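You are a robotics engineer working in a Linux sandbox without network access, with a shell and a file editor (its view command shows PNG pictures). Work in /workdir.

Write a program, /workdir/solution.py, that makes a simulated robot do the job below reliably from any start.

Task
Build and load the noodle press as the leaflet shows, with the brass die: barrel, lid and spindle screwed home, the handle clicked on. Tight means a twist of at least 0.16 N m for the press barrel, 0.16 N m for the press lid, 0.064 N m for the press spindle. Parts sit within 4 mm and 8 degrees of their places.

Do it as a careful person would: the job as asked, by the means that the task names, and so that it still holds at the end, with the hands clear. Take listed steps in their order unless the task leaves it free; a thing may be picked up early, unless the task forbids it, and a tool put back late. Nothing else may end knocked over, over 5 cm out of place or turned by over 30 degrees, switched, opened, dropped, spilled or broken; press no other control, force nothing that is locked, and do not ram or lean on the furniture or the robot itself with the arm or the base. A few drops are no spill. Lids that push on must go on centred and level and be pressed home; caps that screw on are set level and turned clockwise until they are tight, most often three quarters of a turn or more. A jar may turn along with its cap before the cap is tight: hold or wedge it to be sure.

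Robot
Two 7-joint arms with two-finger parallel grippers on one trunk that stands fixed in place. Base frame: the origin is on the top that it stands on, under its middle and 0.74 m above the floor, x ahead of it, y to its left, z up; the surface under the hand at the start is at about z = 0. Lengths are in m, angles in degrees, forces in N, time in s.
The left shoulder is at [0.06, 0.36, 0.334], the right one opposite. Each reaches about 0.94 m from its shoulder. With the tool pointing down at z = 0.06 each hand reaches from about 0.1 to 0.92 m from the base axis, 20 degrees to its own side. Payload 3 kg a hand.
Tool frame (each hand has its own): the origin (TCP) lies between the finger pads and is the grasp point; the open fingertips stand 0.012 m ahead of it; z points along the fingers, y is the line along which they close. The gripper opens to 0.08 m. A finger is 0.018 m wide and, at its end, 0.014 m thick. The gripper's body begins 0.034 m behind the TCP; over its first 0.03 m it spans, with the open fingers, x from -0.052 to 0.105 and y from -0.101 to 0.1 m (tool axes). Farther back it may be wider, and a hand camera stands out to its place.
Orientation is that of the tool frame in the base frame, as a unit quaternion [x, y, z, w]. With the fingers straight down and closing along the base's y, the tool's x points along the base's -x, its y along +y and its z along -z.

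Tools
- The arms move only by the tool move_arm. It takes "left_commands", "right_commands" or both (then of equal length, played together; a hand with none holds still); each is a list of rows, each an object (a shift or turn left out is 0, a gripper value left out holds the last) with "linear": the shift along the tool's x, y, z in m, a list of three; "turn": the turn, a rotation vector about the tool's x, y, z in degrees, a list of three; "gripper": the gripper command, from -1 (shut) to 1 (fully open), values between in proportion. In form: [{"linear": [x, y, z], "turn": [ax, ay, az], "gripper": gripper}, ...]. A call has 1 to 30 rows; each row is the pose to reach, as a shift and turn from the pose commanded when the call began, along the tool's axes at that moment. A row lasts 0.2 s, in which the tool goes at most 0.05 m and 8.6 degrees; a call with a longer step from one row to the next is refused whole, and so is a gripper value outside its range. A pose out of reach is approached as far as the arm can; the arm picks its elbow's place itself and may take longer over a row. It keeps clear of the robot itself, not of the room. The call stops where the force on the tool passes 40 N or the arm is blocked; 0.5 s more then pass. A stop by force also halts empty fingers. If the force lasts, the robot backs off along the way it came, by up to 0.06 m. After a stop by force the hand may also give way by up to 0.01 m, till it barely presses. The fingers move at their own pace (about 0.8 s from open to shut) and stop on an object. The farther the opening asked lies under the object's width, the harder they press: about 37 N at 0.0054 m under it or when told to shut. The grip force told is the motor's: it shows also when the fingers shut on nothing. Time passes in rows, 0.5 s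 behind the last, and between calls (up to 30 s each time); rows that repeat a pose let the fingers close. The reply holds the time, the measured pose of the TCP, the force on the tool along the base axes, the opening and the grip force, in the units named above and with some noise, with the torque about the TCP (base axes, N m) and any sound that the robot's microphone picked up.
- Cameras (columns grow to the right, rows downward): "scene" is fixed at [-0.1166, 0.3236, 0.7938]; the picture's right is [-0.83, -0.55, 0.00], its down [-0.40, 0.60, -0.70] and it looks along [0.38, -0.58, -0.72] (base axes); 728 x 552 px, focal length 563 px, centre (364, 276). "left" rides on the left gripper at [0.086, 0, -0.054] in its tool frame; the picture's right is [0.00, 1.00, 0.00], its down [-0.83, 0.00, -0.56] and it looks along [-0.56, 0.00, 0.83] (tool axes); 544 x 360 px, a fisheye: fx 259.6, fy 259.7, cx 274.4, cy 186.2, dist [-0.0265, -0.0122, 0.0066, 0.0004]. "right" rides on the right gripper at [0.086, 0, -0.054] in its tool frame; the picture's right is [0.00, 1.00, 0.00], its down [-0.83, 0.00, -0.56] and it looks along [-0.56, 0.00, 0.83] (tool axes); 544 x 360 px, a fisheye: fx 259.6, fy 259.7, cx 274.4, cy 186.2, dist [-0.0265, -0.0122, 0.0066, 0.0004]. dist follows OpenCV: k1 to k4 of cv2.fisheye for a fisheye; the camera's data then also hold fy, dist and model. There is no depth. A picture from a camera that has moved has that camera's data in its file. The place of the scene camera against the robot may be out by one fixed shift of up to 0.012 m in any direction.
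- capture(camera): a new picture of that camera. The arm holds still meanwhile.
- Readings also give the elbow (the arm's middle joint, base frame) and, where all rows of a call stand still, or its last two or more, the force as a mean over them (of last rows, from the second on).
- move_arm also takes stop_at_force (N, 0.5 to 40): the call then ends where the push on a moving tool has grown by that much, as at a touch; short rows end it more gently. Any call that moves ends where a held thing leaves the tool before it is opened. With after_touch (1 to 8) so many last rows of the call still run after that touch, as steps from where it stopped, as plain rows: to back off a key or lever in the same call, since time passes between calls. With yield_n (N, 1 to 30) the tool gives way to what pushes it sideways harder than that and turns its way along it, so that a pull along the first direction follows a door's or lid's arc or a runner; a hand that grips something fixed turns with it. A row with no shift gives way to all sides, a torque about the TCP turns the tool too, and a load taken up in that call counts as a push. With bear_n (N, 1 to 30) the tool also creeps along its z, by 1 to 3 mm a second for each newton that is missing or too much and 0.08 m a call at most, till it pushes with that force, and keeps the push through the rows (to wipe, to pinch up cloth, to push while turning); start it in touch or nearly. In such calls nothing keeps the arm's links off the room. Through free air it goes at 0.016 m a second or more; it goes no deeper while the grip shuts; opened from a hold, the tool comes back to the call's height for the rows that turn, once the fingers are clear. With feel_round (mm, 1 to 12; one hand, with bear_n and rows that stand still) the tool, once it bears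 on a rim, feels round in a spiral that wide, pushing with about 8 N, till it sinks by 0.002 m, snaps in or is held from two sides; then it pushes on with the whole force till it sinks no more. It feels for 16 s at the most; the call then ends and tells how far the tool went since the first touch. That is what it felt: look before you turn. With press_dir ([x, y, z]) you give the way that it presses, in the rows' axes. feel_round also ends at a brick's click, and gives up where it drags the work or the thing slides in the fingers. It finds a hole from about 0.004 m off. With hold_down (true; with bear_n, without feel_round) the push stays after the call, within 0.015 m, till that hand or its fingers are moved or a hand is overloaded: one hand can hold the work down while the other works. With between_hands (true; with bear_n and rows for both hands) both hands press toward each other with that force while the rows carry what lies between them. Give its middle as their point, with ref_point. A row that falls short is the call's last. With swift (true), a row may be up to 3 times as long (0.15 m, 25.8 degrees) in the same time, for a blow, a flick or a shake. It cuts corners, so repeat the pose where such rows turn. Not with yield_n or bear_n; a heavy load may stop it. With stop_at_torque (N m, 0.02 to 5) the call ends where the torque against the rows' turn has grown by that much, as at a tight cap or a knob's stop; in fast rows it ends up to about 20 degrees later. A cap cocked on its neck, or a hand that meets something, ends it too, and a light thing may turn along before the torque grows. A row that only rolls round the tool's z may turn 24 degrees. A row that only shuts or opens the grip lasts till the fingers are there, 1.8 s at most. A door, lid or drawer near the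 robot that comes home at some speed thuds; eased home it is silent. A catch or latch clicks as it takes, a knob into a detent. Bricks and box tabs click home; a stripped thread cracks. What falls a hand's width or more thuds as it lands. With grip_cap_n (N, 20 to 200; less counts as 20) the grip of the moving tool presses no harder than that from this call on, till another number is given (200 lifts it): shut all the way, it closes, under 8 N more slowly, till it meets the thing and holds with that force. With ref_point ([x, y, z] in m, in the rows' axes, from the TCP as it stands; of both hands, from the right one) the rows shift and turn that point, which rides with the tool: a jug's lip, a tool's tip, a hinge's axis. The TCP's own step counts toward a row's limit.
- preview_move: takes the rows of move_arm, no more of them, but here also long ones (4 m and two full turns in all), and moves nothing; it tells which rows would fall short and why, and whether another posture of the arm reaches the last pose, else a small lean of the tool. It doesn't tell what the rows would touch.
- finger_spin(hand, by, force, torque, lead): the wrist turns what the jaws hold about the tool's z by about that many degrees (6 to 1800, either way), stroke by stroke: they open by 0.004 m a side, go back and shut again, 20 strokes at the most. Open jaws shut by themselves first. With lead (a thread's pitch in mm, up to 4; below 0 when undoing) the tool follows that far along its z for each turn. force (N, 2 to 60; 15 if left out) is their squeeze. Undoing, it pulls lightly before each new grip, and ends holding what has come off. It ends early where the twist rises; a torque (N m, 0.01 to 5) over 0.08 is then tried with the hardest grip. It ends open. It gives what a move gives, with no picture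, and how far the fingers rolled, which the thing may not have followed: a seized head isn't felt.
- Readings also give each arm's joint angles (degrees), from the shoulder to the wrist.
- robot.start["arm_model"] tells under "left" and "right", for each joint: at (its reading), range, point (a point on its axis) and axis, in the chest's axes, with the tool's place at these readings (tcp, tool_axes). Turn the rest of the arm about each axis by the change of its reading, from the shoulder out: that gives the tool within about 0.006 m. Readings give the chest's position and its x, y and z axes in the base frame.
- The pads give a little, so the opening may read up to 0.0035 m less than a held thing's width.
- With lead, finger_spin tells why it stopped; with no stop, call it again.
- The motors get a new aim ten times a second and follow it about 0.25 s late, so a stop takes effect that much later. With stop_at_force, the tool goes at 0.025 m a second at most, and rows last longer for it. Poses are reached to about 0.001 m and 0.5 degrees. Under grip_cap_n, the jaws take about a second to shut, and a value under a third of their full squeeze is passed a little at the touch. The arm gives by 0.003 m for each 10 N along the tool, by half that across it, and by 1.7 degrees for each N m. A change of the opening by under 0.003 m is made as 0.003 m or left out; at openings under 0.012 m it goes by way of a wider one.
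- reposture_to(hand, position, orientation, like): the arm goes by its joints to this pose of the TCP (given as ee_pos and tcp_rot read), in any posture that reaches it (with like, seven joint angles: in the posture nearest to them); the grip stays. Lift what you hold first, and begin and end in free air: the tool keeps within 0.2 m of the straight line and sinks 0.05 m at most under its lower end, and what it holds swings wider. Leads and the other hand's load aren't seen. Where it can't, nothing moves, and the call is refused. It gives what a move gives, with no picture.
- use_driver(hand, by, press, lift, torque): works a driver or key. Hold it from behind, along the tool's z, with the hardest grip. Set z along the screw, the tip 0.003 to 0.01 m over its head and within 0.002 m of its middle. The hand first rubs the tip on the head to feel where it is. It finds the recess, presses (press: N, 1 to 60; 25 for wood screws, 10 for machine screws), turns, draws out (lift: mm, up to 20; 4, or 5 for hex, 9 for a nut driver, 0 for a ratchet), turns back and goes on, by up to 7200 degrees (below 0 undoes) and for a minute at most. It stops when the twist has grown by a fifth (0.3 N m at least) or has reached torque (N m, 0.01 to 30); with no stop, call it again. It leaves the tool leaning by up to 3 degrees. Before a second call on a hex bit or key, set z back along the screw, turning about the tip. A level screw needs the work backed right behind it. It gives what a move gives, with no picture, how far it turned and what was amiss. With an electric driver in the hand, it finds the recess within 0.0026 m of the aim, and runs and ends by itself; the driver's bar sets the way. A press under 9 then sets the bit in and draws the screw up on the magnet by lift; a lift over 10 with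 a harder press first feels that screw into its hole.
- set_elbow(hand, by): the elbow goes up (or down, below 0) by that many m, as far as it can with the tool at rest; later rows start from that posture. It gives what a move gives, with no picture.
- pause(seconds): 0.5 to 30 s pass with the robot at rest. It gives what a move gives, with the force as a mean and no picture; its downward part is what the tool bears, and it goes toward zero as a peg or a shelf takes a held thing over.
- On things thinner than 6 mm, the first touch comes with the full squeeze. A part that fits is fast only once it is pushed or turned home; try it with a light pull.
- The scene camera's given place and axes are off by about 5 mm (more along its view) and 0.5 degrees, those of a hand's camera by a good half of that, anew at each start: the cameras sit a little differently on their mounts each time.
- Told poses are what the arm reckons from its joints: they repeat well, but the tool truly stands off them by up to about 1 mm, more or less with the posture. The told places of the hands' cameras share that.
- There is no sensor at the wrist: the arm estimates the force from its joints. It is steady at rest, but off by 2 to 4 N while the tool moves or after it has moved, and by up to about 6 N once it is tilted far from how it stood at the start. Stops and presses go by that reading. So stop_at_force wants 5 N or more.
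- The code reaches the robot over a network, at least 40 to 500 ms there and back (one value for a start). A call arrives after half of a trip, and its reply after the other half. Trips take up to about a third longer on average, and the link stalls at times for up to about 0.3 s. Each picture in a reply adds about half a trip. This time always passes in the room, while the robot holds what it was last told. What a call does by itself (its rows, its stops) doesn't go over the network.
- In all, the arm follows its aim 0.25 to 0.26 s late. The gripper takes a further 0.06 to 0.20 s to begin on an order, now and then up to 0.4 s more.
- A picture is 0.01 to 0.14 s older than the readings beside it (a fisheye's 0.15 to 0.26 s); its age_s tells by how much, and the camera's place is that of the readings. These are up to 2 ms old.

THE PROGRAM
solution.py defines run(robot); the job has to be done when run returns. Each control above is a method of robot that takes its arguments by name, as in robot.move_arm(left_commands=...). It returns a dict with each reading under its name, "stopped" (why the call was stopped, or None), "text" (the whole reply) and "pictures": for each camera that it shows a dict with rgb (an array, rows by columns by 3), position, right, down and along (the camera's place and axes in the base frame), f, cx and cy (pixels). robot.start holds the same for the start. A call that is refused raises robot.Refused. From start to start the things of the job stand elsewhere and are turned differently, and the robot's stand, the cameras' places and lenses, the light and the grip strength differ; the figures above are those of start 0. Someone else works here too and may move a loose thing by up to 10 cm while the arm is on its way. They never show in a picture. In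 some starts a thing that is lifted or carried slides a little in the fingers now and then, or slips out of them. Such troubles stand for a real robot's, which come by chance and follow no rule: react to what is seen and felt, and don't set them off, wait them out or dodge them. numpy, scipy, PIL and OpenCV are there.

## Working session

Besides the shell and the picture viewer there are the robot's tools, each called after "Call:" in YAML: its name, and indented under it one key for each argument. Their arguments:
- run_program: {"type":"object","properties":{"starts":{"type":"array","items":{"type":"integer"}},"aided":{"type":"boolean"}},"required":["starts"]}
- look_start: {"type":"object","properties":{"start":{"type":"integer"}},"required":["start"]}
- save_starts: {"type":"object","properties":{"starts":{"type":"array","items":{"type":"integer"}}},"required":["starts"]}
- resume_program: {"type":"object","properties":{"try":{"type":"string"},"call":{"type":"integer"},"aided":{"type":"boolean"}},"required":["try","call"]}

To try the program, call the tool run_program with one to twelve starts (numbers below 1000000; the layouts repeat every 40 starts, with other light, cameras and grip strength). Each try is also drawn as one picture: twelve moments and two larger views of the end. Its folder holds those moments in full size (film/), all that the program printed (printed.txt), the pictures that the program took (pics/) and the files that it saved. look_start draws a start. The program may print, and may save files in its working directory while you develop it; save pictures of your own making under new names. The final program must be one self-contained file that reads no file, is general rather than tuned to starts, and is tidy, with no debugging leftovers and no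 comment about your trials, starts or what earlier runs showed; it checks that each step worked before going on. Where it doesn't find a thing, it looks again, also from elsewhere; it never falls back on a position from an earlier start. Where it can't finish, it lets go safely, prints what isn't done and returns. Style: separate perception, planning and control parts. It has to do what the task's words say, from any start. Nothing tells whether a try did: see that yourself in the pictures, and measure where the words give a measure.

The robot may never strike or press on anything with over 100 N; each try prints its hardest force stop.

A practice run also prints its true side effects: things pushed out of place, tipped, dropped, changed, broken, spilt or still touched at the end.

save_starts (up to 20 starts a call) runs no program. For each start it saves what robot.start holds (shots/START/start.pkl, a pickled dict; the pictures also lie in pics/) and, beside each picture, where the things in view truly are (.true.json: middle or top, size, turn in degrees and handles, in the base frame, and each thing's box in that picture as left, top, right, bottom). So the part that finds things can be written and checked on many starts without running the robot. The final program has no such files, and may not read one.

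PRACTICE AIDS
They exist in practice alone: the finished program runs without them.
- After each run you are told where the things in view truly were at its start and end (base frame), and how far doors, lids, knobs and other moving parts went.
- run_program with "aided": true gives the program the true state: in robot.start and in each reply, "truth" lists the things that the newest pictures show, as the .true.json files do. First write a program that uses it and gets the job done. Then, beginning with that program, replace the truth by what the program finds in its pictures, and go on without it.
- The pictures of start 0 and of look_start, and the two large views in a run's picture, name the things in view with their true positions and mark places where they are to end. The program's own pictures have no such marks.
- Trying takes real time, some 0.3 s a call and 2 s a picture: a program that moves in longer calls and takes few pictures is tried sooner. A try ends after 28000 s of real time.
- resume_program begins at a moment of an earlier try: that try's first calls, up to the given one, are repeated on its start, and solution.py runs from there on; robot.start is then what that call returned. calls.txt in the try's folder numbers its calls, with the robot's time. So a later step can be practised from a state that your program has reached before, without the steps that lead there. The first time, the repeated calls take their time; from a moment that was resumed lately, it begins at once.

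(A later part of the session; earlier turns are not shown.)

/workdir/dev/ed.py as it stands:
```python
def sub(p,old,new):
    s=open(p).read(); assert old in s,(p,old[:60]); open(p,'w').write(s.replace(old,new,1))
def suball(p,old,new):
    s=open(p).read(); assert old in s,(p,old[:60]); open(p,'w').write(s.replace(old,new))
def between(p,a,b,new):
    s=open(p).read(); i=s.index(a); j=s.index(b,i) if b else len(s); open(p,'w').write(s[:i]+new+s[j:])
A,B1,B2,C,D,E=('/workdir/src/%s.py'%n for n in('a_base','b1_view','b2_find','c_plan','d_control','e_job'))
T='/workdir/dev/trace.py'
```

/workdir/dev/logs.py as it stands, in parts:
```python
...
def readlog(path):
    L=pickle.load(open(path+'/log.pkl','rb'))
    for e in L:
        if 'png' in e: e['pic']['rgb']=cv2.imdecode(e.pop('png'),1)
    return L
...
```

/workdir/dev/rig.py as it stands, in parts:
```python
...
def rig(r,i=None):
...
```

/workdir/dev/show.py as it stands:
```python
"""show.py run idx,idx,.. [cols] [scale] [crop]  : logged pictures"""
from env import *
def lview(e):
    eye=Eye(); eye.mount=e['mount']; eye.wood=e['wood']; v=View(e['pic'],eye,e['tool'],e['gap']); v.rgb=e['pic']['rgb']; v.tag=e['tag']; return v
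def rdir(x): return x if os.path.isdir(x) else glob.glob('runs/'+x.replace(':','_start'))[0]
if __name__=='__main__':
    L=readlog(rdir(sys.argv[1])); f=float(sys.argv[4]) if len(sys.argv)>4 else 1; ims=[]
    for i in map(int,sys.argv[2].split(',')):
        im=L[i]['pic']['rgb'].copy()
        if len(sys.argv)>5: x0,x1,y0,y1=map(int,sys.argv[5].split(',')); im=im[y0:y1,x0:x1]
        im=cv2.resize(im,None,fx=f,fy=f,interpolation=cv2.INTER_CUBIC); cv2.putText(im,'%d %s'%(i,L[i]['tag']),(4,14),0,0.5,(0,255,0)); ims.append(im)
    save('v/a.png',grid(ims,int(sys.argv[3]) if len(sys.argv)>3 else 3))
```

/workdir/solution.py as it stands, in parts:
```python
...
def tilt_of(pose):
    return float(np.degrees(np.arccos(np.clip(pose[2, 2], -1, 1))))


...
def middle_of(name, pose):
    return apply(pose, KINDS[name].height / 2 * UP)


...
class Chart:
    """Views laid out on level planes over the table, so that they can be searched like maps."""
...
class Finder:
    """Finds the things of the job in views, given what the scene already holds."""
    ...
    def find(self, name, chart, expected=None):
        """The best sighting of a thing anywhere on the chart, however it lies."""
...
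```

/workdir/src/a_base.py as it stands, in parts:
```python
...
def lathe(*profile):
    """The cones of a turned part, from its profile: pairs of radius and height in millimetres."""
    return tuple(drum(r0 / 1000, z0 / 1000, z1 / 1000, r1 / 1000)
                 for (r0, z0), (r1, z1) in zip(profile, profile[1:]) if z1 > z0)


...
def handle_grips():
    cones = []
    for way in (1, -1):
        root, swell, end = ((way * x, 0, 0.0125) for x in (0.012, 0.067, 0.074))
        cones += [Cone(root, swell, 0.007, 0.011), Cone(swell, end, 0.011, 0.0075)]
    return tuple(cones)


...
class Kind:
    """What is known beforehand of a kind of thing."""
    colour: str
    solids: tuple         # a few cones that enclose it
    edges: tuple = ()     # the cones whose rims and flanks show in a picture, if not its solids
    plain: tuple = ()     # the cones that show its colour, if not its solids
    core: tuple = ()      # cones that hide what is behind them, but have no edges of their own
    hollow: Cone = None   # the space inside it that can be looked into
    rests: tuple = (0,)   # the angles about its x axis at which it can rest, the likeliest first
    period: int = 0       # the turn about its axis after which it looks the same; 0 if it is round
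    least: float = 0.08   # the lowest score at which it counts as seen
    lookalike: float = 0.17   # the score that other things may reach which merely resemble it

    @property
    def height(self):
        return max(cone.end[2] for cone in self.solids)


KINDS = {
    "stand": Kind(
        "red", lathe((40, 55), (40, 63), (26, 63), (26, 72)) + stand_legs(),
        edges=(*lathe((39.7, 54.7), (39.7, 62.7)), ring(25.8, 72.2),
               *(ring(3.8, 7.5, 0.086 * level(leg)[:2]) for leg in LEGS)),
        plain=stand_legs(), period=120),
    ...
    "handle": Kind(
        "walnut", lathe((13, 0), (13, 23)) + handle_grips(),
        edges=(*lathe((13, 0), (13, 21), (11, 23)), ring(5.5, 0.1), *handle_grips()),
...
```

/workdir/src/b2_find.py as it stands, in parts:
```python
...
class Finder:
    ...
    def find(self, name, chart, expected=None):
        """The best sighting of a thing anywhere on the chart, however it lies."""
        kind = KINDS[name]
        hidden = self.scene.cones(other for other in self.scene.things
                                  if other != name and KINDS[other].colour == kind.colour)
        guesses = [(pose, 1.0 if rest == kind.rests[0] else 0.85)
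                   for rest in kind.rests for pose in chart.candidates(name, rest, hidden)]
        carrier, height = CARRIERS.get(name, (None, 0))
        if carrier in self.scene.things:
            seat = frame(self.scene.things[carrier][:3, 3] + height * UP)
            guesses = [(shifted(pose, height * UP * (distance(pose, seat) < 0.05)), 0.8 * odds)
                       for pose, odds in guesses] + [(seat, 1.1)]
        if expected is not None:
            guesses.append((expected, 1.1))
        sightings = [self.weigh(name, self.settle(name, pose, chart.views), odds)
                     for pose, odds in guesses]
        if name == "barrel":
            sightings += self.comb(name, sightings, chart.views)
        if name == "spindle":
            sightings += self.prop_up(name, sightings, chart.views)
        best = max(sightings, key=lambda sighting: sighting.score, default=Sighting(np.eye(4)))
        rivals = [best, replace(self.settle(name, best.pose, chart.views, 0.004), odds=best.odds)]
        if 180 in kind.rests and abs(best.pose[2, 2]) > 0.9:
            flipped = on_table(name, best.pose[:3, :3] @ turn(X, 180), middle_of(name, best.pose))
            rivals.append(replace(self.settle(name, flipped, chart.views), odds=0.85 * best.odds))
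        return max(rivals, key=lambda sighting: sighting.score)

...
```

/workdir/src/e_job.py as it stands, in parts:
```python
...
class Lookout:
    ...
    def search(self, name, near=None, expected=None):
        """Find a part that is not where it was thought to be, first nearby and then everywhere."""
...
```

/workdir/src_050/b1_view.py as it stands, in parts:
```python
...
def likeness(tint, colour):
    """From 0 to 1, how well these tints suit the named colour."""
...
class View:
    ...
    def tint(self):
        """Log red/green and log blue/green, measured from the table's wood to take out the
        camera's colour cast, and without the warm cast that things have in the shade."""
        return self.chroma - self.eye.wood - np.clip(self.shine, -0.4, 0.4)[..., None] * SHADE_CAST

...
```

```bash
cd /workdir && cat src/e_job.py
```

```text
# =============================================================================================
# The job
# =============================================================================================

class Lookout:
    """Takes the cameras where they are needed, and keeps the scene up to date."""

    MOST_LEAN = 3.0
    SWEEPS = ((0.35, 0), (0.45, 40), (0.38, -40))

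    def __init__(self, scene, planner, mover):
        self.scene, self.planner, self.mover = scene, planner, mover
        self.finder = Finder(scene)

    def view_from(self, arm, pose):
        self.mover.travel(arm, pose)
        return arm.view()

    def accept(self, name, sighting):
        """Note a sighting if it is good enough."""
        if sighting.score < KINDS[name].least:
            return False
        self.scene.things[name] = sighting.pose
        clutter = self.scene.clutter
        if clutter and clutter.clearance(foot_of(name, sighting.pose)) < 0:
            self.scene.clutter = clutter.without(cones_of(name, sighting.pose))
        return True

    def spot(self, name, chart, expected=None):
        """Look for a part on a chart, and for what it stands in.  Returns whether it was found."""
        if name in CARRIERS:
            carrier = CARRIERS[name][0]
            self.accept(carrier, self.finder.find(carrier, chart, self.scene.things.get(carrier)))
        return self.accept(name, self.finder.find(name, chart, expected))

    def sweep(self, ahead, swing):
        """Views of the whole table, half of them by each hand."""
        views = []
        for arm in self.mover.ready_first:
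            own = [self.view_from(arm, frame((ahead, arm.side * y, 0.36),
                                             hand_axes((swing - 90) * arm.side, -21)))
                   for y in (-0.04, 0.14, 0.32, 0.5)]
            arm.eye.wood = wood_tone(own)
            views += own
        return views

    def survey(self):
        """Find everything on the table, and learn how each camera sits on its hand."""
        views = []
        for sweep in self.SWEEPS:
            views += self.sweep(*sweep)
            chart = Chart(views)
            if all([self.accept(name, self.finder.find(name, chart))
                    for name in KINDS if name not in self.scene.things]):
                break
        if "stand" not in self.scene.things:
            raise Trouble("the stand is not to be seen")
        self.scene.clutter = Clutter(chart, self.scene.fixed + self.scene.cones(KINDS))
        self.calibrate()
        for name, pose in list(self.scene.things.items()):
            if name != "stand":
                self.accept(name, self.finder.settle(name, pose, views))

    def calibrate(self):
        neck, views = apply(self.scene.things["stand"], 0.06 * UP), []
        for arm in self.mover.ready_first:
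            for swing, reach in ((-90, 0.155), (0, 0.155), (0, 0.22), (90, 0.155), (45, 0.29)):
                pose = self.planner.viewpoint(arm, neck, reach, swing - 90 * arm.side)
                if pose is not None:
                    views.append(self.view_from(arm, pose))
        self.scene.things["stand"], support = calibrate(self.scene.things["stand"], views)
        if support < 0.3:
            raise Trouble("the cameras can't make out the stand")

    def views_of(self, place, reach, lean):
        """Views of a place from two sides, by the hand that is already out if it can."""
        for arm in self.mover.ready_first:
            poses = [self.planner.viewpoint(arm, place, reach, swing - 60 * arm.side, lean, 45)
                     for swing in (-50, 50)]
            if all(pose is not None for pose in poses):
                return [self.view_from(arm, pose) for pose in poses]
        return []

    def review(self, chart, near, sought):
        """Look again for the loose things around a place; the sought part may have pushed them."""
        for name in KINDS:
            pose = self.scene.things.get(name)
            if name in (sought, *self.scene.press) or pose is None:
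                continue
            if np.linalg.norm((middle_of(name, pose) - near)[:2]) < 0.17:
                sighting = Finder(self.scene.without(sought)).find(name, chart, pose)
                if sighting.score > KINDS[name].lookalike:
                    self.accept(name, sighting)

    def search(self, name, near=None, expected=None):
        """Find a part that is not where it was thought to be, first nearby and then everywhere."""
        views = [] if near is None else self.views_of((*near[:2], 0.0), 0.35, -20)
        if views:
            chart = Chart(views, near, (0.2, 0.2))
            self.review(chart, near, name)
            if self.spot(name, chart, expected):
                return
        if near is not None and self.search_press(name):
            return
        for sweep in self.SWEEPS:
            views += self.sweep(*sweep)
            if self.spot(name, Chart(views)):
                return
        raise Trouble(f"the {name} is not to be seen")

    def search_press(self, name):
        """Look for a part on the press, in its place or caught on the rim."""
        part = PARTS[name]
        poses = [self.scene.on_axis(height, HANDLE_YAW) for height in (part.home, part.rim)]
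        views = self.views_of(middle_of(name, poses[1]), 0.2, 0)
        if not views:
            return False
        best = max((self.finder.on_press(name, pose, views) for pose in poses),
                   key=lambda sighting: sighting.score)
        if name == "dough" and best.score < 0.2 and self.finder.loaded(views[0]):
            best = Sighting(poses[0], 1.0)
        if best.score < 0.2:
            return False
        self.scene.things[name] = best.pose
        if (best.pose[2, 3] < (part.rim + part.seat) / 2 + 0.001
                and (name != "barrel" or tilt_of(best.pose) < self.MOST_LEAN)):
            self.scene.mount(name, best.pose)
        return True

    def confirm(self, arm, name):
        """Look closely for a part where it was last seen.  Returns whether it is still there; if
        not, it is searched for."""
        before = self.scene.things[name]
        seen = self.spot(name, Chart([arm.view()], middle_of(name, before), (0.12, 0.12)), before)
        now = self.scene.things[name]
        if seen and np.linalg.norm(middle_of(name, now) - middle_of(name, before)) < 0.015:
            return True
        self.search(name, middle_of(name, now), now if seen else None)
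        return False

    def askew(self, arm, name):
        """Whether the hand's camera shows a tall part leaning where it has been set on the press."""
        sighting = self.finder.leaning(name, arm.view())
        return sighting.support < 0.2 or tilt_of(sighting.pose) > self.MOST_LEAN

    def at_home(self, arm, name):
        """Whether the hand's camera shows a part all the way down in its place on the press."""
        if name == "dough":
            return self.finder.loaded(arm.view())
        home = self.scene.on_axis(PARTS[name].home, heading(self.scene.things[name][:3, 0]))
        sighting = self.finder.on_press(name, home, [arm.view()])
        return sighting.support > 0.25 and distance(sighting.pose, home) < 0.003


class Handler:
    """Picks parts up, carries them and sets them down."""

    OFFSETS = [np.zeros(3)] + [radius * level(first + angle) for radius, first in ((0.0018, 0), (0.0032, 30))
                               for angle in (0, 180, 60, 240, 120, 300)]

    def __init__(self, scene, planner, mover, lookout):
        self.scene, self.planner, self.mover, self.lookout = scene, planner, mover, lookout
        self.finder = lookout.finder

    def bring(self, name):
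        """Take a part to its place on the press, by way of the table if it has to be regripped."""
        for _ in range(5):
            transfer = self.take(name)
            arm, goal = transfer.grasp.arm, transfer.goal
            if transfer.rest is None:
                self.set_in(arm, goal)
                return
            self.lay_down(arm, goal)
            self.lookout.search(name, goal[:3, 3], transfer.rest)
        raise Trouble(f"the {name} could not be turned upright")

    def take(self, name):
        """Look closely at a part and pick it up.  Returns the transfer that this begins."""
        if name not in self.scene.things:
            self.lookout.search(name)
        for _ in range(6):
            transfer = self.planner.transfer(name)
            if transfer is None:
                self.shove(name)
                continue
            if self.approach(transfer.grasp):
                self.close_on(transfer.grasp)
                return transfer
        raise Trouble(f"the {name} keeps turning up elsewhere")

    def approach(self, grasp):
        """Hover over a part and look again.  Returns whether the grasp, slightly corrected, still
        holds good."""
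        arm, name, planned = grasp.arm, grasp.name, grasp.tool
        self.planner.failures.append(planned)
        self.mover.travel(arm, shifted(planned, Planner.HOVER * UP))
        if not self.lookout.confirm(arm, name):
            return False
        grasp.tool = self.scene.things[name] @ np.linalg.inv(grasp.in_hand)
        if not alike(grasp.tool, planned, 0.005, 6):
            self.planner.failures.pop()
            return False
        return arm.reaches([grasp.tool, shifted(grasp.tool, (Planner.HOVER + 0.02) * UP)])

    def shove(self, name):
        """Shift a part that the fingers can't get around out into the open."""
        shove = self.planner.shove(name)
        arm, tool, place = shove.arm, shove.tool, middle_of(name, self.scene.things[name])
        self.mover.travel(arm, shifted(tool, Planner.HOVER * UP))
        arm.open_to(0.08)
        if not self.lookout.confirm(arm, name):
            return
        arm.open_to(Planner.SHOVE_OPENING)
        if shove.on_top:
            arm.move(shifted(tool, 0.012 * UP), 0.02)
            if arm.feel(tool[2, 3] - 0.012, 5):
                arm.wipe(shove.shift, 4)
        else:
            arm.descend(tool)
            arm.follow(straight_path(tool, shifted(tool, shove.shift), 0.005), stop_at_force=12)
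            arm.move(shifted(arm.aim, -0.005 * unit(shove.shift)))
        arm.rise(Planner.HOVER)
        self.lookout.search(name, place + shove.shift)

    def close_on(self, grasp):
        """Go down around a part, grip it, see that it sits between the fingers, and lift it."""
        arm, name, pose = grasp.arm, grasp.name, self.scene.things[grasp.name]
        arm.open_to(grasp.opening)
        arm.descend(grasp.tool)
        width, squeeze = PARTS[name].width, 0.0023 + 0.0003 * len(self.planner.failures)
        if not (arm.grip_softly(width, squeeze) if name == "dough" else arm.grip(width)):
            raise Trouble(f"the fingers did not get hold of the {name}")
        closing = grasp.tool[:3, 1]
        pose = shifted(pose, (arm.pose - grasp.tool)[:3, 3] @ closing * closing)
        tcp, square = arm.pose[:3, 3], unit(np.cross(closing, pose[:3, 2]))
        if pose[2, 2] > 0.9:   # the flat pads straighten a part that leans toward one of them
            pose = frame(tcp, turn(square, np.degrees(closing @ pose[:3, 2]))) @ frame(-tcp) @ pose
        grasp.view = arm.view()
        if name != "dough":
            sighting = self.finder.gripped(name, pose, grasp.view)
            if sighting.support < 0.15 or distance(sighting.pose, pose) > 0.0045:
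                raise Trouble(f"the {name} does not sit between the fingers as it should")
        grasp.in_hand, arm.grasp = np.linalg.inv(arm.pose) @ pose, grasp
        arm.rise(0.04)

    def carry(self, arm, goal):
        """Take the held part to a pose.  Returns how it sits in the fingers there."""
        grasp = arm.grasp
        self.mover.travel(arm, goal @ np.linalg.inv(grasp.in_hand))
        self.planner.failures.clear()
        return self.seating(arm)

    def seating(self, arm):
        """The held part's pose in the tool's frame, allowing for how it has slid since the grip."""
        grasp, view = arm.grasp, arm.view()
        slide = self.finder.slide(grasp.name, grasp.in_hand, grasp.view, view)
        if slide.support < 0.08:
            raise Trouble(f"the {grasp.name} has shifted too far in the fingers")
        in_hand = grasp.in_hand if alike(slide.pose, grasp.in_hand, 0.0008, 1.5) else slide.pose
        if grasp.name == "spindle":
            hanging = self.finder.hanging("spindle", arm.pose @ in_hand, view)
            if hanging.support > 0.25:
                return np.linalg.inv(arm.pose) @ hanging.pose
        return in_hand

    def lay_down(self, arm, goal):
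        grasp = arm.grasp
        tool = goal @ np.linalg.inv(self.carry(arm, shifted(goal, 0.04 * UP)))
        arm.move(shifted(tool, 0.01 * UP), 0.01)
        arm.feel(tool[2, 3] - (0 if grasp.name == "dough" else 0.001), 6)
        arm.open_to(grasp.opening)
        arm.rise(Planner.HOVER)

    def set_in(self, arm, goal):
        """Lower the held part into its place, feeling for it if it catches on the rim."""
        name, part = arm.grasp.name, PARTS[arm.grasp.name]
        depth = part.rim - part.seat
        beyond = 0 if name in ("dough", "piston") else 0.006
        in_hand = self.carry(arm, shifted(goal, (depth + 0.02 + STUB_SLIDE * (name == "spindle")) * UP))
        for offset in self.OFFSETS:
            seated = shifted(goal, offset) @ np.linalg.inv(in_hand)
            above = shifted(seated, (depth + 0.004) * UP)
            arm.move_exactly(above)
            arm.feel(seated[2, 3] - beyond, part.push)
            if name == "spindle":
                entered = self.start_thread(arm, above, in_hand)
            else:
                inside = seated[2, 3] + min(depth - 0.002, 0.006)
                if arm.pose[2, 3] > inside and name != "dough" and not offset.any():
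                    arm.feel_round(part.push)
                entered = arm.pose[2, 3] < inside
            if entered:
                self.scene.mount(name, goal)
                arm.open_to(part.width + 0.012)
                arm.rise(0.05)
                return
            arm.move(shifted(above, 0.012 * UP), 0.01)
            in_hand = self.seating(arm)
        raise Trouble(f"the {name} does not go into its place")

    def start_thread(self, arm, above, in_hand):
        """Turn the spindle by hand, and try with a light pull whether its thread has caught."""
        arm.orbit((arm.pose @ in_hand)[:3, 3], STARTING_TURN, 5)
        low = arm.aim
        if arm.feel(low[2, 3] + 0.006, 7):
            arm.move(low)
            return True
        arm.rise(0.01)
        self.mover.travel(arm, shifted(above, 0.012 * UP))
        return False

    def let_go(self, arm):
        """Put down whatever the hand holds, by feel, and lift the hand clear."""
        grasp = arm.grasp
        if grasp and arm.holds():
            arm.back_off(0.02)
            goal, beyond = self.scene.things[grasp.name], 0.0
            if grasp.name == "spindle":
                way = self.planner.way_down(grasp)
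                goal, beyond, self.scene.things[grasp.name] = way.goal, 0.02, way.rest
            tool = goal @ np.linalg.inv(grasp.in_hand)
            self.mover.travel(arm, shifted(tool, 0.04 * UP))
            arm.feel(tool[2, 3] - beyond, 6, step=0.003)
        arm.open_to(arm.gap + 0.016)
        arm.back_off(np.clip(0.36 - arm.aim[2, 3], 0, Planner.HOVER))


class Job:
    """Builds the press, part by part, and checks every step."""

    ATTEMPTS = 9

    def __init__(self, robot):
        self.link = Link(robot)
        self.arms = [Arm(self.link, name) for name in ("left", "right")]
        self.scene = Scene([arm.kinematics.shoulder for arm in self.arms])
        self.planner = Planner(self.scene, self.arms)
        self.mover = Mover(self.planner, self.arms)
        self.lookout = Lookout(self.scene, self.planner, self.mover)
        self.handler = Handler(self.scene, self.planner, self.mover, self.lookout)

    def run(self):
        missing = list(PARTS)
        try:
            for arm in self.arms:
                arm.open_to(0.08)
                arm.rise(max(0.36 - arm.aim[2, 3], 0))
            self.lookout.survey()
            while missing:
                self.fit(missing[0])
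                del missing[0]
        except Trouble as trouble:
            print(f"Stopped, as {trouble}.")
        self.withdraw()
        print(f"Not fitted: {', '.join(missing)}." if missing else "The press is built and loaded.")

    def withdraw(self):
        for arm in self.arms:
            try:
                if not arm.parked:
                    self.handler.let_go(arm)
                    self.mover.park(arm)
            except Trouble as trouble:
                print(f"The {arm.name} arm stays where it is, as {trouble}.")

    def fit(self, name):
        for attempt in range(self.ATTEMPTS):
            try:
                if attempt:
                    self.recover(name)
                if name not in self.scene.press:
                    self.handler.bring(name)
                self.secure(name)
                return
            except Trouble as trouble:
                print(f"Trying again, as {trouble}.")
        raise Trouble(f"the {name} could not be fitted")

    def recover(self, name):
        """Free the hand, and find out where the part is now."""
        arm = self.mover.ready_first[0]
        lost_at = arm.pose if arm.grasp and not arm.holds() else None
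        if not arm.parked:
            self.handler.let_go(arm)
        last = self.scene.things.get(name) if lost_at is None else lost_at
        if name in self.scene.press:
            self.scene.press.remove(name)
            if self.lookout.search_press(name):
                return
        self.lookout.search(name, None if last is None else last[:3, 3])

    def secure(self, name):
        """Make a part that has been set in fast, and see that it is home."""
        if PARTS[name].pitch:
            self.screw_home(name)
        elif name == "handle":
            self.click_on()
        elif name == "die":
            self.tamp(name)
        if not self.lookout.at_home(self.look_down_on(name), name):
            if PARTS[name].pitch:
                self.unscrew(name)
            elif name == "piston":
                self.tamp(name)
            raise Trouble(f"the {name} is not all the way home")
        self.scene.things[name][2, 3] = PARTS[name].home

    def look_down_on(self, name):
        """An arm whose camera is over a part on the press."""
        arm = self.mover.ready_first[0]
        if np.linalg.norm((arm.aim - self.scene.things[name])[:2, 3]) > 0.01 or tilt_of(arm.aim) < 140:
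            arm, tool = self.planner.from_above(name, self.mover.ready_first)
            self.mover.travel(arm, shifted(tool, 0.05 * UP))
        return arm

    def reach_around(self, name):
        """Put a hand's open fingers around a part that sits on the press.  Returns the arm."""
        arm, tool = self.planner.from_above(name, self.mover.ready_first)
        self.mover.travel(arm, shifted(tool, 0.05 * UP))
        if name == "barrel" and self.lookout.askew(arm, name):
            raise Trouble("the barrel stands askew on the stand")
        arm.open_to(PARTS[name].width + 0.028)
        arm.descend(tool)
        return arm

    def tamp(self, name):
        """Push a part that may stick in its seat down with the fingertips."""
        part = PARTS[name]
        arm, tool = self.planner.from_above(name, self.mover.ready_first)
        self.mover.travel(arm, shifted(tool, 0.05 * UP))
        arm.open_to(Planner.SHOVE_OPENING)
        down = part.seat + KINDS[name].height + FINGERTIP
        arm.feel(down - 0.003 * (name == "die"), part.push)
        if name == "die" and arm.pose[2, 3] > down + 0.0018:
            arm.feel_round(part.push)
        proud = arm.pose[2, 3] > down + 0.0018
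        arm.rise(0.03)
        arm.open_to(part.width + 0.012)
        if proud:
            raise Trouble(f"the {name} stands proud of its seat")

    def leave(self, arm, name):
        arm.open_to(PARTS[name].width + 0.016)
        arm.rise(0.05)

    def screw_home(self, name):
        part, arm = PARTS[name], self.reach_around(name)
        tight = any(arm.spin(0.43 * part.thread, part.pitch, part.torque) for _ in range(3))
        self.leave(arm, name)
        if not tight:
            raise Trouble(f"the {name} does not get tight")

    def unscrew(self, name):
        """Back a part off that has jammed on its thread, and leave it level on its seat."""
        part, arm = PARTS[name], self.reach_around(name)
        arm.spin(-part.thread, -part.pitch, 2 * part.torque)
        arm.feel(arm.aim[2, 3] - 0.006, part.push)
        self.leave(arm, name)

    def click_on(self):
        """Turn the handle crosswise, press it down, and try it with a light pull."""
        part, pose = PARTS["handle"], self.scene.things["handle"]
        arm = self.reach_around("handle")
        if not arm.grip(part.width):
            raise Trouble("the fingers did not get hold of the handle")
        swing = wrap(HANDLE_YAW - heading(pose[:3, 0]), 180)
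        arm.move(frame(arm.aim[:3, 3], turn(UP, swing) @ arm.aim[:3, :3]))
        pose[:3, :3] = turn(UP, HANDLE_YAW)
        start = arm.aim
        arm.feel(start[2, 3] - 0.02, 32)
        pressed = shifted(start, (arm.pose[2, 3] - start[2, 3]) * UP)
        arm.move(pressed)
        fast = arm.feel(pressed[2, 3] + 0.006, 7)
        arm.move(pressed)
        self.leave(arm, "handle")
        if not fast:
            raise Trouble("the handle did not click on")


def run(robot):
    Job(robot).run()
```

```bash
cd /workdir && cat dev/s5.py; cat dev/mk.sh; cat dev/trace.py | head -60
```

```text
from show import *
from rig import rig
r=sys.argv[1]; name=sys.argv[2]; L=readlog(rdir(r)); ims=[]
for grp in sys.argv[3:]:
    idx=list(map(int,grp.split(','))); sc,pl=rig(r,idx[-1]); vs=[lview(L[i]) for i in idx]; F=Finder(sc)
    near=middle_of(name,sc.things[name]); tr=[t for t in L[idx[-1]]['truth'] if name in t['name'] and 'block' not in t['name']]
    one=len(idx)==1
    s=F.find(name,Chart(vs,near,(.12,.12) if one else (.2,.2)),sc.things[name] if one else None)
    print(grp,'score %.2f support %.2f fill %.2f apart %.2f odds %.2f'%(s.score,s.support,s.fill,s.free,s.odds),'tilt %.0f'%tilt_of(s.pose),tr and (np.round(1000*(middle_of(name,s.pose)-tr[0]['centre'])).tolist(),tr[0]['tilt']))
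    ims+=[overlay(v,[(name,s.pose)],size=330) for v in vs]
save('v/a.png',grid(ims,5))
#!/bin/sh
cd /workdir; cat src/*.py dev/trace.py $1 > solution.py; python3 -c "import solution"


# ---- development trace (not part of the final program) ----
import pickle, time, functools, traceback
_NAMES={'brass vermicelli die':'die','rice dough roll':'dough','press piston':'piston','press barrel':'barrel','press lid':'lid','press spindle':'spindle','press handle':'handle','dough saucer':'saucer','spindle block':'block'}
_LOG=[]; _TRUE={}; _OUT=open('trace.txt','w'); _J={}
def _t(*a):
    print('%6.1f'%(_J['job'].link.readings['time_s'] if 'job' in _J else 0),*a,file=_OUT,flush=True)
def _r(v,k=1000,n=1): return np.round(np.asarray(v,float)*k,n).tolist()
def _err(name,pose):
    t=_TRUE.get(name)
    if t is None: return '(not in view)'
    return 'err %s tilt %.0f/%s'%(_r(middle_of(name,pose)-t['centre']),tilt_of(pose),t['tilt'])+(' yaw %.0f/%s'%(heading(pose[:3,0]),t['yaw']) if name in('handle','spindle') else '')
_call=Link.call
def _call2(self,tool,**kw):
    q0=self.readings.get(kw.get('hand','')+'_joint angles'); t0=self.readings['time_s']
    try: r=_call(self,tool,**kw)
    except Trouble as e:
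        _t('   REFUSED',str(e)[:150],_r(q0 or [],1,0),_r(kw.get('like',[]),1,0),_r(kw.get('position',[]),1,2)); raise
    if tool=='capture':
        _TRUE.clear()
        for t in r.get('truth') or []:
            if t['name'] in _NAMES: _TRUE[_NAMES[t['name']]]=t
        a=next(a for a in _J['job'].arms if a.name==kw['camera']); p=dict(r['pictures'][a.name]); rgb=p.pop('rgb')
        st=[f.name for f in traceback.extract_stack() if f.name in('sweep','calibrate','search','search_press','confirm','close_on','seating','at_home','askew')]
        _LOG.append(dict(tag=(st[-1] if st else '?')+' '+_J.get('name',''),arm=a.name,pic=p,png=cv2.imencode('.png',rgb)[1],truth=r.get('truth'),tool=a.pose,gap=a.gap,joints=a.joints,
                         mount=a.eye.mount.copy(),wood=a.eye.wood.copy(),things={k:v.copy() for k,v in _J['job'].scene.things.items()},mounted=list(_J['job'].scene.press),in_hand=a.grasp and a.grasp.in_hand.copy(),t=self.readings['time_s']))
    elif (r.get('stopped') and 'as was asked' not in r['stopped']) or r.get('heard') or tool=='finger_spin':
        _t('  ',tool,(r.get('stopped') or '')[:(200 if 'feel_round' in kw else 75)],r.get('heard') or '',r.get('fingers rolled',''))
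    elif tool=='set_elbow': _t('   elbow',_r(q0,1,0),'->',_r(r[kw['hand']+'_joint angles'],1,0))
    elif tool=='reposture_to': _t('   reposture',kw['hand'],_r(kw['position'],1,2),'from',_r(q0,1,0),'to',_r(kw['like'],1,0),'got',_r(r[kw['hand']+'_joint angles'],1,0),'%.1fs'%(r['time_s']-t0)) if abs(kw['position'][1])<.9 and abs(q0[2]+90)+abs(q0[1]+30)>3 else None
    elif tool=='preview_move' and 'fall short' in r['text']: _t('   preview',r['text'][:330].replace('\n',' '))
    return r
Link.call=_call2
def _wrap(cls,fn,before=None,after=None):
    f=getattr(cls,fn)
    def g(self,*a,**k):
        if before: before(self,*a,**k)
        t0=time.process_time(); r=f(self,*a,**k); _J['cpu']=time.process_time()-t0
        if after: after(self,r,*a,**k)
        return r
    setattr(cls,fn,g)
_wrap(Job,'fit',lambda s,n:(_J.update(name=n),_t('FIT',n)))
_wrap(Job,'recover',lambda s,n:_t('RECOVER',n,_r(min(s.arms,key=lambda a:a.parked).pose[:3,3],1,3)))
_wrap(Lookout,'accept',None,lambda s,r,n,x:_t(' see',len(_LOG)-1,n,'%.2f'%x.score,r,_err(n,x.pose)) if _J.get('name') or not r else None)
_wrap(Lookout,'calibrate',None,lambda s,r:_t(' press',_r(s.scene.things['stand'][:3,3]),*[_r(a.eye.mount[:3,3]) for a in s.mover.arms]))
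_wrap(Planner,'transfer',None,lambda s,r,n:_t(' plan',n,'NONE') if r is None else _t(' plan',n,r.grasp.arm.name,'press' if r.rest is None else 'table %s tilt %.0f'%(_r(r.goal[:3,3],1,3),tilt_of(r.goal)),'lean %.0f->%.0f'%(180-tilt_of(r.grasp.tool),180-tilt_of(r.goal@np.linalg.inv(r.grasp.in_hand))),'open %.3f cost %.1f cpu %.1f'%(r.grasp.opening,r.grasp.cost,_J['cpu'])))
def _fit(tag):
    def f(s,r,n,pose,v):
        v=v[0] if isinstance(v,list) else v
        d=np.linalg.inv(v.tool)
        _t(' '+tag,len(_LOG)-1,'%.2f/%.2f'%(r.support,r.fill),'moved',_r((d@r.pose-d@pose)[:3,3]),'%.1f deg'%angle_between(pose,r.pose),_err(n,r.pose),'gap %.4f'%v.gap,'(before %s)'%_err(n,pose) if tag=='hanging' else '')
    return f
_wrap(Finder,'leaning',None,lambda s,r,n,v:_t(' leaning',len(_LOG)-1,'%.2f'%r.support,'%.1f deg'%tilt_of(r.pose),_err(n,r.pose)))
for _n in('gripped','hanging','on_press'): _wrap(Finder,_n,None,_fit(_n))
_wrap(Finder,'slide',None,lambda s,r,n,h,a,b:_t(' slide',len(_LOG)-1,'%.2f'%r.support,_r((r.pose-h)[:3,3]),'%.1f deg'%angle_between(r.pose,h),_err(n,b.tool@r.pose),'(before %s)'%_err(n,b.tool@h)))
_wrap(Finder,'loaded',None,lambda s,r,v:_t(' loaded',r))
_wrap(Planner,'shove',None,lambda s,r,n:_t(' shove',n,r.arm.name,'top' if r.on_top else 'push',_r(r.tool[:3,3]),_r(r.shift),'lean %.0f swing %.0f cpu %.1f'%(180-tilt_of(r.tool),heading(np.cross(r.tool[:3,1],UP))-heading(r.shift),_J['cpu'])))
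_wrap(Arm,'feel_round',lambda s,f:_J.update(p0=s.pose[:3,3]),lambda s,r,*a:_t('  round',_r(s.pose[:3,3]-_J['p0']),_r(s.pose[:3,3]),'part z %.4f'%(s.pose@s.grasp.in_hand)[2,3] if s.grasp else '',_r(s.reading('force'),1)))
_wrap(Mover,'cross',None,lambda s,r,a,g:None if r else _t('  no cross',a.name,_r(a.aim[:3,3],1,2),_r(a.joints,1,0),'->',_r(g[:3,3],1,2),_r(a.kinematics.posture(g),1,0)))
```

```bash
cd /workdir && cat > dev/s7.py <<'EOF'
from show import *
from rig import rig
import solution as S
r=sys.argv[1]; name=sys.argv[2]; L=readlog(rdir(r))
for grp in sys.argv[3:]:
    idx=list(map(int,grp.split(','))); sc,pl=rig(r,idx[-1]); vs=[lview(L[i]) for i in idx]; F=Finder(sc)
    near=middle_of(name,sc.things[name]); tr=[t for t in L[idx[-1]]['truth'] if name in t['name'] and 'block' not in t['name']]
    one=len(idx)==1
    seen=[]
    w=Finder.weigh
    def weigh(self,n,s,o):
        x=w(self,n,s,o); seen.append(x); return x
    Finder.weigh=weigh
    s=F.find(name,Chart(vs,near,(.12,.12) if one else (.2,.2)),sc.things[name] if one else None)
    Finder.weigh=w
    print(grp, 'truth', tr and (np.round(tr[0]['centre'],3).tolist(),tr[0]['tilt']), 'handle',np.round(sc.things['handle'][:3,3],3),'block',np.round(sc.things['block'][:3,3],3))
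    for s in sorted(seen,key=lambda s:-s.score)[:5]:
        print('   score %.2f support %.2f fill %.2f apart %.2f odds %.2f'%(s.score,s.support,s.fill,s.free,s.odds),'tilt %.0f'%tilt_of(s.pose),tr and np.round(1000*(middle_of(name,s.pose)-tr[0]['centre'])).tolist())
EOF
dev/mk.sh; python3 dev/s7.py 050:13 spindle 47,48 57,58
```

```text
47,48 truth ([0.439, -0.282, 0.028], 61) handle [ 0.249 -0.409  0.   ] block [ 0.442 -0.247  0.   ]
   score 0.24 support 0.42 fill 0.76 apart 0.97 odds 0.80 tilt 63 [-192.0, -145.0, 0.0]
   score 0.19 support 0.32 fill 0.77 apart 0.98 odds 0.80 tilt 71 [-190.0, -156.0, -6.0]
   score 0.14 support 0.31 fill 0.58 apart 0.97 odds 0.80 tilt 72 [-200.0, -102.0, -7.0]
   score 0.10 support 0.31 fill 0.45 apart 0.81 odds 1.10 tilt 0 [1.0, 37.0, 28.0]
   score 0.09 support 0.19 fill 0.62 apart 0.98 odds 0.80 tilt 53 [-183.0, -127.0, 7.0]
57,58 truth ([0.443, -0.241, 0.028], 62) handle [ 0.307 -0.449  0.   ] block [ 0.442 -0.232  0.   ]
   score 0.16 support 0.28 fill 0.73 apart 0.98 odds 0.80 tilt 78 [-170.0, -225.0, -12.0]
   score 0.06 support 0.30 fill 0.98 apart 0.51 odds 0.80 tilt 87 [144.0, -81.0, -19.0]
   score 0.05 support 0.22 fill 0.98 apart 0.54 odds 0.80 tilt 87 [141.0, -81.0, -19.0]
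   score 0.03 support 0.20 fill 0.46 apart 0.56 odds 1.10 tilt 0 [0.0, 17.0, 28.0]
   score 0.02 support 0.26 fill 0.83 apart 0.96 odds 0.12 tilt 87 [-163.0, -226.0, -19.0]
```

```bash
cd /workdir && cat src/b1_view.py
```

```text
# =============================================================================================
# Perception
# =============================================================================================

# A colour is a stretch of the plane of tints (see View.tint): its two ends and its half width.
COLOURS = {
    "wood": ((-0.035, 0.07), (0.025, -0.05), 0.05),
    "red": ((0.35, 0.22), (1.15, 0.10), 0.20),
    "blue": ((-0.30, 0.50), (-0.65, 0.85), 0.16),
    "brass": ((0.12, -0.42), (0.18, -0.95), 0.12),
    "steel": ((-0.05, 0.11), (-0.13, 0.26), 0.055),
    "cream": ((-0.045, 0.065), (-0.065, 0.11), 0.035),
    "walnut": ((0.08, 0.16), (0.26, -0.12), 0.07),
    "beech": ((0.085, -0.04), (0.16, -0.23), 0.045),
}
SHADE_CAST = np.array([-0.075, 0.14], np.float32)


def likeness(tint, colour):
    """From 0 to 1, how well these tints suit the named colour."""
    start, end, width = (np.array(value, np.float32) for value in COLOURS[colour])
    offset, span = tint - start, end - start
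    along = np.clip(offset @ span / (span @ span), 0, 1)
    miss = np.linalg.norm(offset - along[..., None] * span, axis=-1)
    return np.clip(2 - 1.5 * miss / width, 0, 1)


class Eye:
    """What has been learnt about one hand camera: its true mounting, and its colour cast."""

    def __init__(self):
        self.mount = np.eye(4)
        self.wood = np.zeros(2, np.float32)


class View:
    """One picture of a hand camera."""

    def __init__(self, picture, eye, tool, gap):
        axes = np.stack([picture["right"], picture["down"], picture["along"]], axis=1)
        self.told = frame(picture["position"], Rotation.from_matrix(axes).as_matrix())
        self.eye, self.tool, self.gap = eye, tool, gap
        self.focal = np.array([picture["f"], picture["fy"]])
        self.centre = np.array([picture["cx"], picture["cy"]])
        self.lens = np.append(picture["dist"][::-1], 1.0)
        rgb = cv2.GaussianBlur(picture["rgb"].astype(np.float32), (0, 0), 0.7)
        self.chroma = np.log((rgb[..., ::2] + 6) / (rgb[..., 1:2] + 6))
        self.light = np.log(rgb.mean(axis=2) + 6)
        tone = np.log(rgb + 25)
        self.tone = np.dstack([tone.mean(axis=2), 2.5 * (tone[..., ::2] - tone[..., 1:2])])
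        rows, columns = np.indices(self.light.shape)
        self.field = np.float32(np.hypot(columns - self.centre[0], rows - self.centre[1])
                                < 0.99 * self.focal[0])
        self.free = self.field * (1 - self.hand_mask())

    @property
    def camera(self):
        return self.told @ self.eye.mount

    @cached_property
    def shine(self):
        """Log brightness, measured from that of the table's wood."""
        wood = (np.linalg.norm(self.chroma - self.eye.wood, axis=2) < 0.05) & (self.free > 0)
        return self.light - np.median(self.light[wood] if wood.any() else self.light)

    @cached_property
    def tint(self):
        """Log red/green and log blue/green, measured from the table's wood to take out the
        camera's colour cast, and without the warm cast that things have in the shade."""
        return self.chroma - self.eye.wood - np.clip(self.shine, -0.4, 0.4)[..., None] * SHADE_CAST

    def project(self, points, camera=None):
        camera = self.camera if camera is None else camera
        local = (points - camera[:3, 3]) @ camera[:3, :3]
        off_axis = np.hypot(local[..., :1], local[..., 1:2]) + 1e-12
        angle = np.minimum(np.arctan2(off_axis, local[..., 2:]), 1.5)
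        bent = angle * np.polyval(self.lens, angle ** 2)
        return self.centre + self.focal * bent * local[..., :2] / off_axis

    def cover(self, clouds, spare=0):
        """A mask of the pixels that convex bodies, given as clouds of points, take up."""
        mask = np.zeros(self.chroma.shape[:2], np.uint8)
        for cloud in clouds:
            hull = cv2.convexHull(self.project(cloud).round().astype(np.int32))
            cv2.fillConvexPoly(mask, hull, 1)
        return cv2.dilate(mask, np.ones((2 * spare + 1,) * 2, np.uint8))

    def hand_mask(self):
        bodies = [apply(self.tool, body) for body in finger_bodies(self.gap)]
        bodies += [apply(self.tool, box_points((-0.02, 0.021), (y, y + 0.02), (-0.033, -0.05)))
                   for y in np.arange(-0.1, 0.09, 0.02)]
        return self.cover(bodies, spare=3)

    def visible(self, points, pixels):
        """For each point, which of a row of pixels show it or its surroundings, not the hand."""
        local = apply(np.linalg.inv(self.tool), points)
        in_front = (local[:, :1] > 0.012) & (local[:, 2:] > -0.03)
        return np.where(in_front, sample(self.field, pixels), sample(self.free, pixels))


def sample(image, pixels):
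    """The image's values at an array of pixel positions; 0 outside it."""
    grid = pixels.reshape(-1, pixels.shape[-2], 2).astype(np.float32)
    return cv2.remap(image, grid, None, cv2.INTER_LINEAR).reshape(pixels.shape[:-1] + image.shape[2:])


def outline(cones, viewpoint):
    """Points on the rims and flanks of cones as seen from a viewpoint, and the way they run."""
    points, tangents, rims = [], [], set()
    for cone in cones:
        axis, first, second = cone.cross_axes()
        start, end = np.array(cone.start), np.array(cone.end)
        for middle, radius in ((cone.start, cone.start_radius), (cone.end, cone.end_radius)):
            if radius < 0.001 or (middle, radius) in rims:
                continue
            rims.add((middle, radius))
            phi = np.linspace(0, 2 * np.pi, max(12, int(radius * 2000)), endpoint=False)[:, None]
            spokes = np.cos(phi) * first + np.sin(phi) * second
            points.append(middle + radius * spokes)
            tangents.append(np.cross(axis, spokes))
        length, along = np.linalg.norm(end - start), (viewpoint - start) @ axis
        outward = viewpoint - start - along * axis
        radius = cone.start_radius + (cone.end_radius - cone.start_radius) * along / length
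        if length > 0.005 and np.linalg.norm(outward) > abs(radius):
            spread = np.degrees(np.arccos(radius / np.linalg.norm(outward)))
            shares = np.linspace(0, 1, int(length / 0.003) + 2)[1:-1, None]
            for spoke in (turn(axis, way * spread) @ unit(outward) for way in (1, -1)):
                foot, head = start + cone.start_radius * spoke, end + cone.end_radius * spoke
                points.append(foot + shares * (head - foot))
                tangents.append(np.tile(unit(head - foot), (len(shares), 1)))
    return np.vstack(points), np.vstack(tangents)


def in_sight(points, viewpoint, cones, hollow=None):
    """Which points no cone hides from the viewpoint; a hollow is cut out of the cones."""
    reach = np.array([0.3, 1, 2, 3.5, 5, 7, 10, 14, 19, 25, 32, 40, 50, 62, 70, 76, 92]) / 1000
    rays = points[:, None] + reach[:, None] * unit(viewpoint - points)[:, None]
    room = np.min([cone.clearance(rays) for cone in cones], axis=0)
    if hollow:
        room = np.maximum(room, -hollow.clearance(rays))
    return room.min(axis=1) > -0.0002


class Edges:
    """The edges that a view shows near the outline of a thing at a supposed pose."""

    def __init__(self, view, name, pose, reach, others=(), by_colour=True):
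        self.view, kind = view, KINDS[name]
        viewpoint = apply(np.linalg.inv(pose), view.camera[:3, 3])
        points, tangents = outline(kind.edges or kind.solids, viewpoint)
        pixels = view.project(apply(pose, points))
        along = unit(view.project(apply(pose, points + 1e-4 * tangents)) - pixels)
        seen = in_sight(points, viewpoint, (kind.edges or kind.solids) + kind.core, kind.hollow)
        if others:
            seen &= in_sight(apply(pose, points), view.camera[:3, 3], others)
        seen &= view.visible(apply(pose, points), pixels[:, None])[:, 0] > 0.99
        self.points, self.pixels, along = points[seen], pixels[seen], along[seen]
        self.normals = along[:, ::-1] * (1, -1)
        self.offsets = self.weights = np.zeros((0, 5))
        if seen.any():
            self.search(pose, along, reach, kind.colour if by_colour else None)

    def search(self, pose, along, reach, colour):
        """Note the strongest steps across the outline that have the colour, if any, on a side."""
        steps = np.arange(-np.ceil(reach) - 3, np.ceil(reach) + 3.1, 0.5)
        lines = self.pixels[:, None] + steps[:, None] * self.normals[:, None]
        strips = lines + np.array([-1.5, 0, 1.5])[:, None, None, None] * along[:, None]
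        tone = sample(self.view.tone, strips).mean(axis=0)
        tint = sample(self.view.tint, strips).mean(axis=0)
        own = likeness(tint, colour) if colour else np.ones(tint.shape[:-1])
        if colour == "walnut":
            own = np.maximum(own, likeness(tint, "steel"))
        free = self.view.visible(apply(pose, self.points), lines)
        slope = np.linalg.norm(tone[:, 4:] - tone[:, :-4], axis=-1)
        before, peak, after = slope[:, 2:-4], slope[:, 3:-3], slope[:, 4:-2]
        weights = peak ** 2 / (peak ** 2 + 0.09 ** 2) * ((peak > before) & (peak >= after))
        weights *= (0.15 + 0.85 * np.maximum(own[:, 10:], own[:, :-10])) * free[:, 5:-5]
        offsets = steps[5:-5] + 0.25 * (before - after) / np.minimum(before - 2 * peak + after, -1e-9)
        best = np.argsort(-weights, axis=1)[:, :5]
        self.offsets = np.take_along_axis(offsets, best, 1)
        self.weights = np.take_along_axis(weights, best, 1)

    def shifts(self, pose, mount=None):
        """How far each outline point moves across the outline if the thing is at `pose`."""
        camera = None if mount is None else self.view.told @ mount
        return np.sum((self.view.project(apply(pose, self.points), camera) - self.pixels)
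                      * self.normals, axis=1)


def align(edges, shifts_at, values, reluctance=None):
    """The unknowns, each about -1 to 1, that lay the outlines onto the edges.

    With a `reluctance` to go far, all their combinations are tried first; then the nearest edges
    pull.  Returns the unknowns and the share of the outline that lies on an edge.
    """
    offsets = np.vstack([each.offsets for each in edges])
    weights = np.vstack([each.weights for each in edges])
    count, blur = len(values), 2.0
    if len(offsets) < 12:
        return values, 0.0
    slopes = np.stack([shifts_at(values + 0.01 * way) - shifts_at(values) for way in np.eye(count)], 1) * 100
    if reluctance:
        ticks = np.linspace(-1, 1, int(min(3000 ** (1 / count), 25)) | 1)
        trials = np.stack(np.meshgrid(*[ticks] * count), -1).reshape(-1, count)
        blur = max(1.0, 0.6 * (ticks[1] - ticks[0]) * np.median(np.linalg.norm(slopes, axis=1)))
        bins = np.arange(-40, 41) * blur / 2
        pull = np.max(weights[..., None] * np.exp(-0.5 * ((offsets[..., None] - bins) / blur) ** 2), 1)
        index = np.clip(np.rint(trials @ slopes.T * 2 / blur).astype(int) + 40, 0, 80)
        scores = pull[np.arange(len(pull)), index].mean(axis=1)
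        values = trials[np.argmax(scores * (1 - reluctance * np.linalg.norm(trials, axis=1)))]
    rows = np.arange(len(offsets))
    for width in np.geomspace(blur, 0.8, 7):
        misses = offsets - shifts_at(values)[:, None]
        pulls = weights * np.exp(-0.5 * (misses / width) ** 2)
        best = np.argmax(pulls, axis=1)
        weighted = slopes.T * pulls[rows, best]
        values = values + np.linalg.solve(weighted @ slopes + 4 * np.eye(count),
                                          weighted @ misses[rows, best] - 4 * values)
    misses = offsets - shifts_at(values)[:, None]
    return values, float(np.max(weights * np.exp(-0.5 * (misses / 1.2) ** 2), axis=1).mean())


def refine(name, pose, views, shifts, turns=(), pivot=None, others=()):
    """Fit a thing's outline to views.  Returns its pose and the share of the outline found.

    It may move by up to each of the vectors `shifts`, and turn about `pivot` by up to each of
    the rotation vectors `turns`.
    """
    shifts, turns = np.reshape(shifts, (-1, 3)), np.reshape(turns, (-1, 3))
    pivot = pose[:3, 3] if pivot is None else pivot
    sweep = np.linalg.norm(shifts) + 0.001 * np.linalg.norm(turns)
    support = 0.0
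    for scale in (1.0, 0.3):
        def placed(values, start=pose):
            shift, rotation = np.split(scale * values, [len(shifts)])
            return frame(pivot + shift @ shifts, turn(rotation @ turns, 1)) @ frame(-pivot) @ start

        reaches = [scale * sweep * view.focal[0] / distance(view.camera, pose) for view in views]
        edges = [Edges(view, name, pose, 2 + min(reach, 30), others)
                 for view, reach in zip(views, reaches)]
        values, support = align(
            edges, lambda values: np.concatenate([each.shifts(placed(values)) for each in edges]),
            np.zeros(len(shifts) + len(turns)), reluctance=0.03)
        pose = placed(values)
    return pose, support


def calibrate(stand, views):
    """Find the cameras' true mountings from their views of the stand.

    Returns the stand's pose, and the share of its outline that was found.
    """
    eyes = list(dict.fromkeys(view.eye for view in views))

    def unknowns(values):
        mounts = {eye: frame(0.004 * own[:3], turn(own[3:], 0.6))
                  for eye, own in zip(eyes, values[3:].reshape(-1, 6))}
        return mounts, shifted(stand, (*0.01 * values[:2], 0)) @ frame(axes=turn(UP, 2 * values[2]))

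    def shifts_at(values):
        mounts, pose = unknowns(values)
        return np.concatenate([each.shifts(pose, mounts[each.view.eye]) for each in edges])

    poses = [refine("stand", stand, [view], 0.008 * view.camera[:3, :3].T)[0] for view in views]
    edges = [Edges(view, "stand", pose, 3) for view, pose in zip(views, poses)]
    values = least_squares(lambda values: np.append(shifts_at(values), 2 * values),
                           np.zeros(3 + 6 * len(eyes)), loss="soft_l1").x
    values, support = align(edges, shifts_at, values)
    mounts, pose = unknowns(values)
    for eye in eyes:
        eye.mount = mounts[eye]
    return pose, support
```

```bash
cd /workdir && cat > /tmp/e1.py <<'EOF'
exec(open('/workdir/dev/ed.py').read())
sub(A,'''    edges: tuple = ()     # the cones''','''    trim: str = ""        # a second colour, if some of it has one
    edges: tuple = ()     # the cones''')
sub(A,'''"walnut", lathe((13, 0), (13, 23)) + handle_grips(),''','''"walnut", lathe((13, 0), (13, 23)) + handle_grips(), trim="steel",''')
sub(B1,'''self.search(pose, along, reach, kind.colour if by_colour else None)''','''self.search(pose, along, reach, kind.colours if by_colour else ())''')
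sub(B1,'''    def search(self, pose, along, reach, colour):
        """Note the strongest steps across the outline that have the colour, if any, on a side."""''','''    def search(self, pose, along, reach, colours):
        """Note the strongest steps across the outline that have one of the colours on a side."""''')
sub(B1,'''        own = likeness(tint, colour) if colour else np.ones(tint.shape[:-1])
        if colour == "walnut":
            own = np.maximum(own, likeness(tint, "steel"))
''','''        own = np.max([likeness(tint, each) for each in colours] or [np.ones(tint.shape[:-1])], axis=0)
''')
sub(A,'''    @property
    def height(self):''','''    @property
    def colours(self):
        return (self.colour, self.trim) if self.trim else (self.colour,)

    @property
    def height(self):''')
sub(B2,'''if other != name and KINDS[other].colour == kind.colour)''','''if other != name and kind.colour in KINDS[other].colours)''')
EOF
python3 /tmp/e1.py; dev/mk.sh; python3 dev/s7.py 050:13 spindle 47,48 57,58;  python3 dev/s5.py 050:13 spindle 47,48 50,51 55 56 57,58 60,61 65,66
```

```text
47,48 truth ([0.439, -0.282, 0.028], 61) handle [ 0.249 -0.409  0.   ] block [ 0.442 -0.247  0.   ]
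   score 0.22 support 0.46 fill 0.83 apart 0.85 odds 0.80 tilt 62 [1.0, -1.0, 1.0]
   score 0.19 support 0.44 fill 0.84 apart 0.80 odds 0.80 tilt 63 [-1.0, -2.0, 0.0]
   score 0.10 support 0.31 fill 0.45 apart 0.81 odds 1.10 tilt 0 [1.0, 37.0, 28.0]
   score 0.07 support 0.41 fill 0.95 apart 0.47 odds 0.80 tilt 87 [159.0, -67.0, -19.0]
   score 0.06 support 0.33 fill 0.96 apart 0.47 odds 0.80 tilt 87 [161.0, -68.0, -19.0]
57,58 truth ([0.443, -0.241, 0.028], 62) handle [ 0.307 -0.449  0.   ] block [ 0.442 -0.232  0.   ]
   score 0.10 support 0.33 fill 0.44 apart 0.93 odds 0.80 tilt 67 [-112.0, -175.0, -3.0]
   score 0.06 support 0.30 fill 0.98 apart 0.51 odds 0.80 tilt 87 [144.0, -81.0, -19.0]
   score 0.05 support 0.22 fill 0.98 apart 0.54 odds 0.80 tilt 87 [141.0, -81.0, -19.0]
   score 0.03 support 0.20 fill 0.46 apart 0.56 odds 1.10 tilt 0 [0.0, 17.0, 28.0]
   score 0.02 support 0.34 fill 0.64 apart 0.88 odds 0.12 tilt 55 [-135.0, -217.0, 6.0]
47,48 score 0.22 support 0.47 fill 0.84 apart 0.84 odds 0.80 tilt 62 ([2.0, -2.0, 0.0], 61)
50,51 score 0.44 support 0.62 fill 0.94 apart 0.98 odds 0.80 tilt 64 ([-2.0, 2.0, -1.0], 61)
55 score 0.41 support 0.57 fill 0.92 apart 0.99 odds 0.80 tilt 63 ([1.0, 2.0, -0.0], 61)
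56 score 0.31 support 0.48 fill 0.82 apart 0.99 odds 0.80 tilt 61 ([0.0, 3.0, 2.0], 61)
57,58 score 0.10 support 0.33 fill 0.44 apart 0.93 odds 0.80 tilt 67 ([-112.0, -175.0, -3.0], 62)
60,61 score 0.25 support 0.50 fill 0.92 apart 0.82 odds 0.80 tilt 61 ([1.0, -1.0, 1.0], 61)
65,66 score 0.27 support 0.51 fill 0.94 apart 0.84 odds 0.80 tilt 62 ([1.0, -0.0, 1.0], 61)
```

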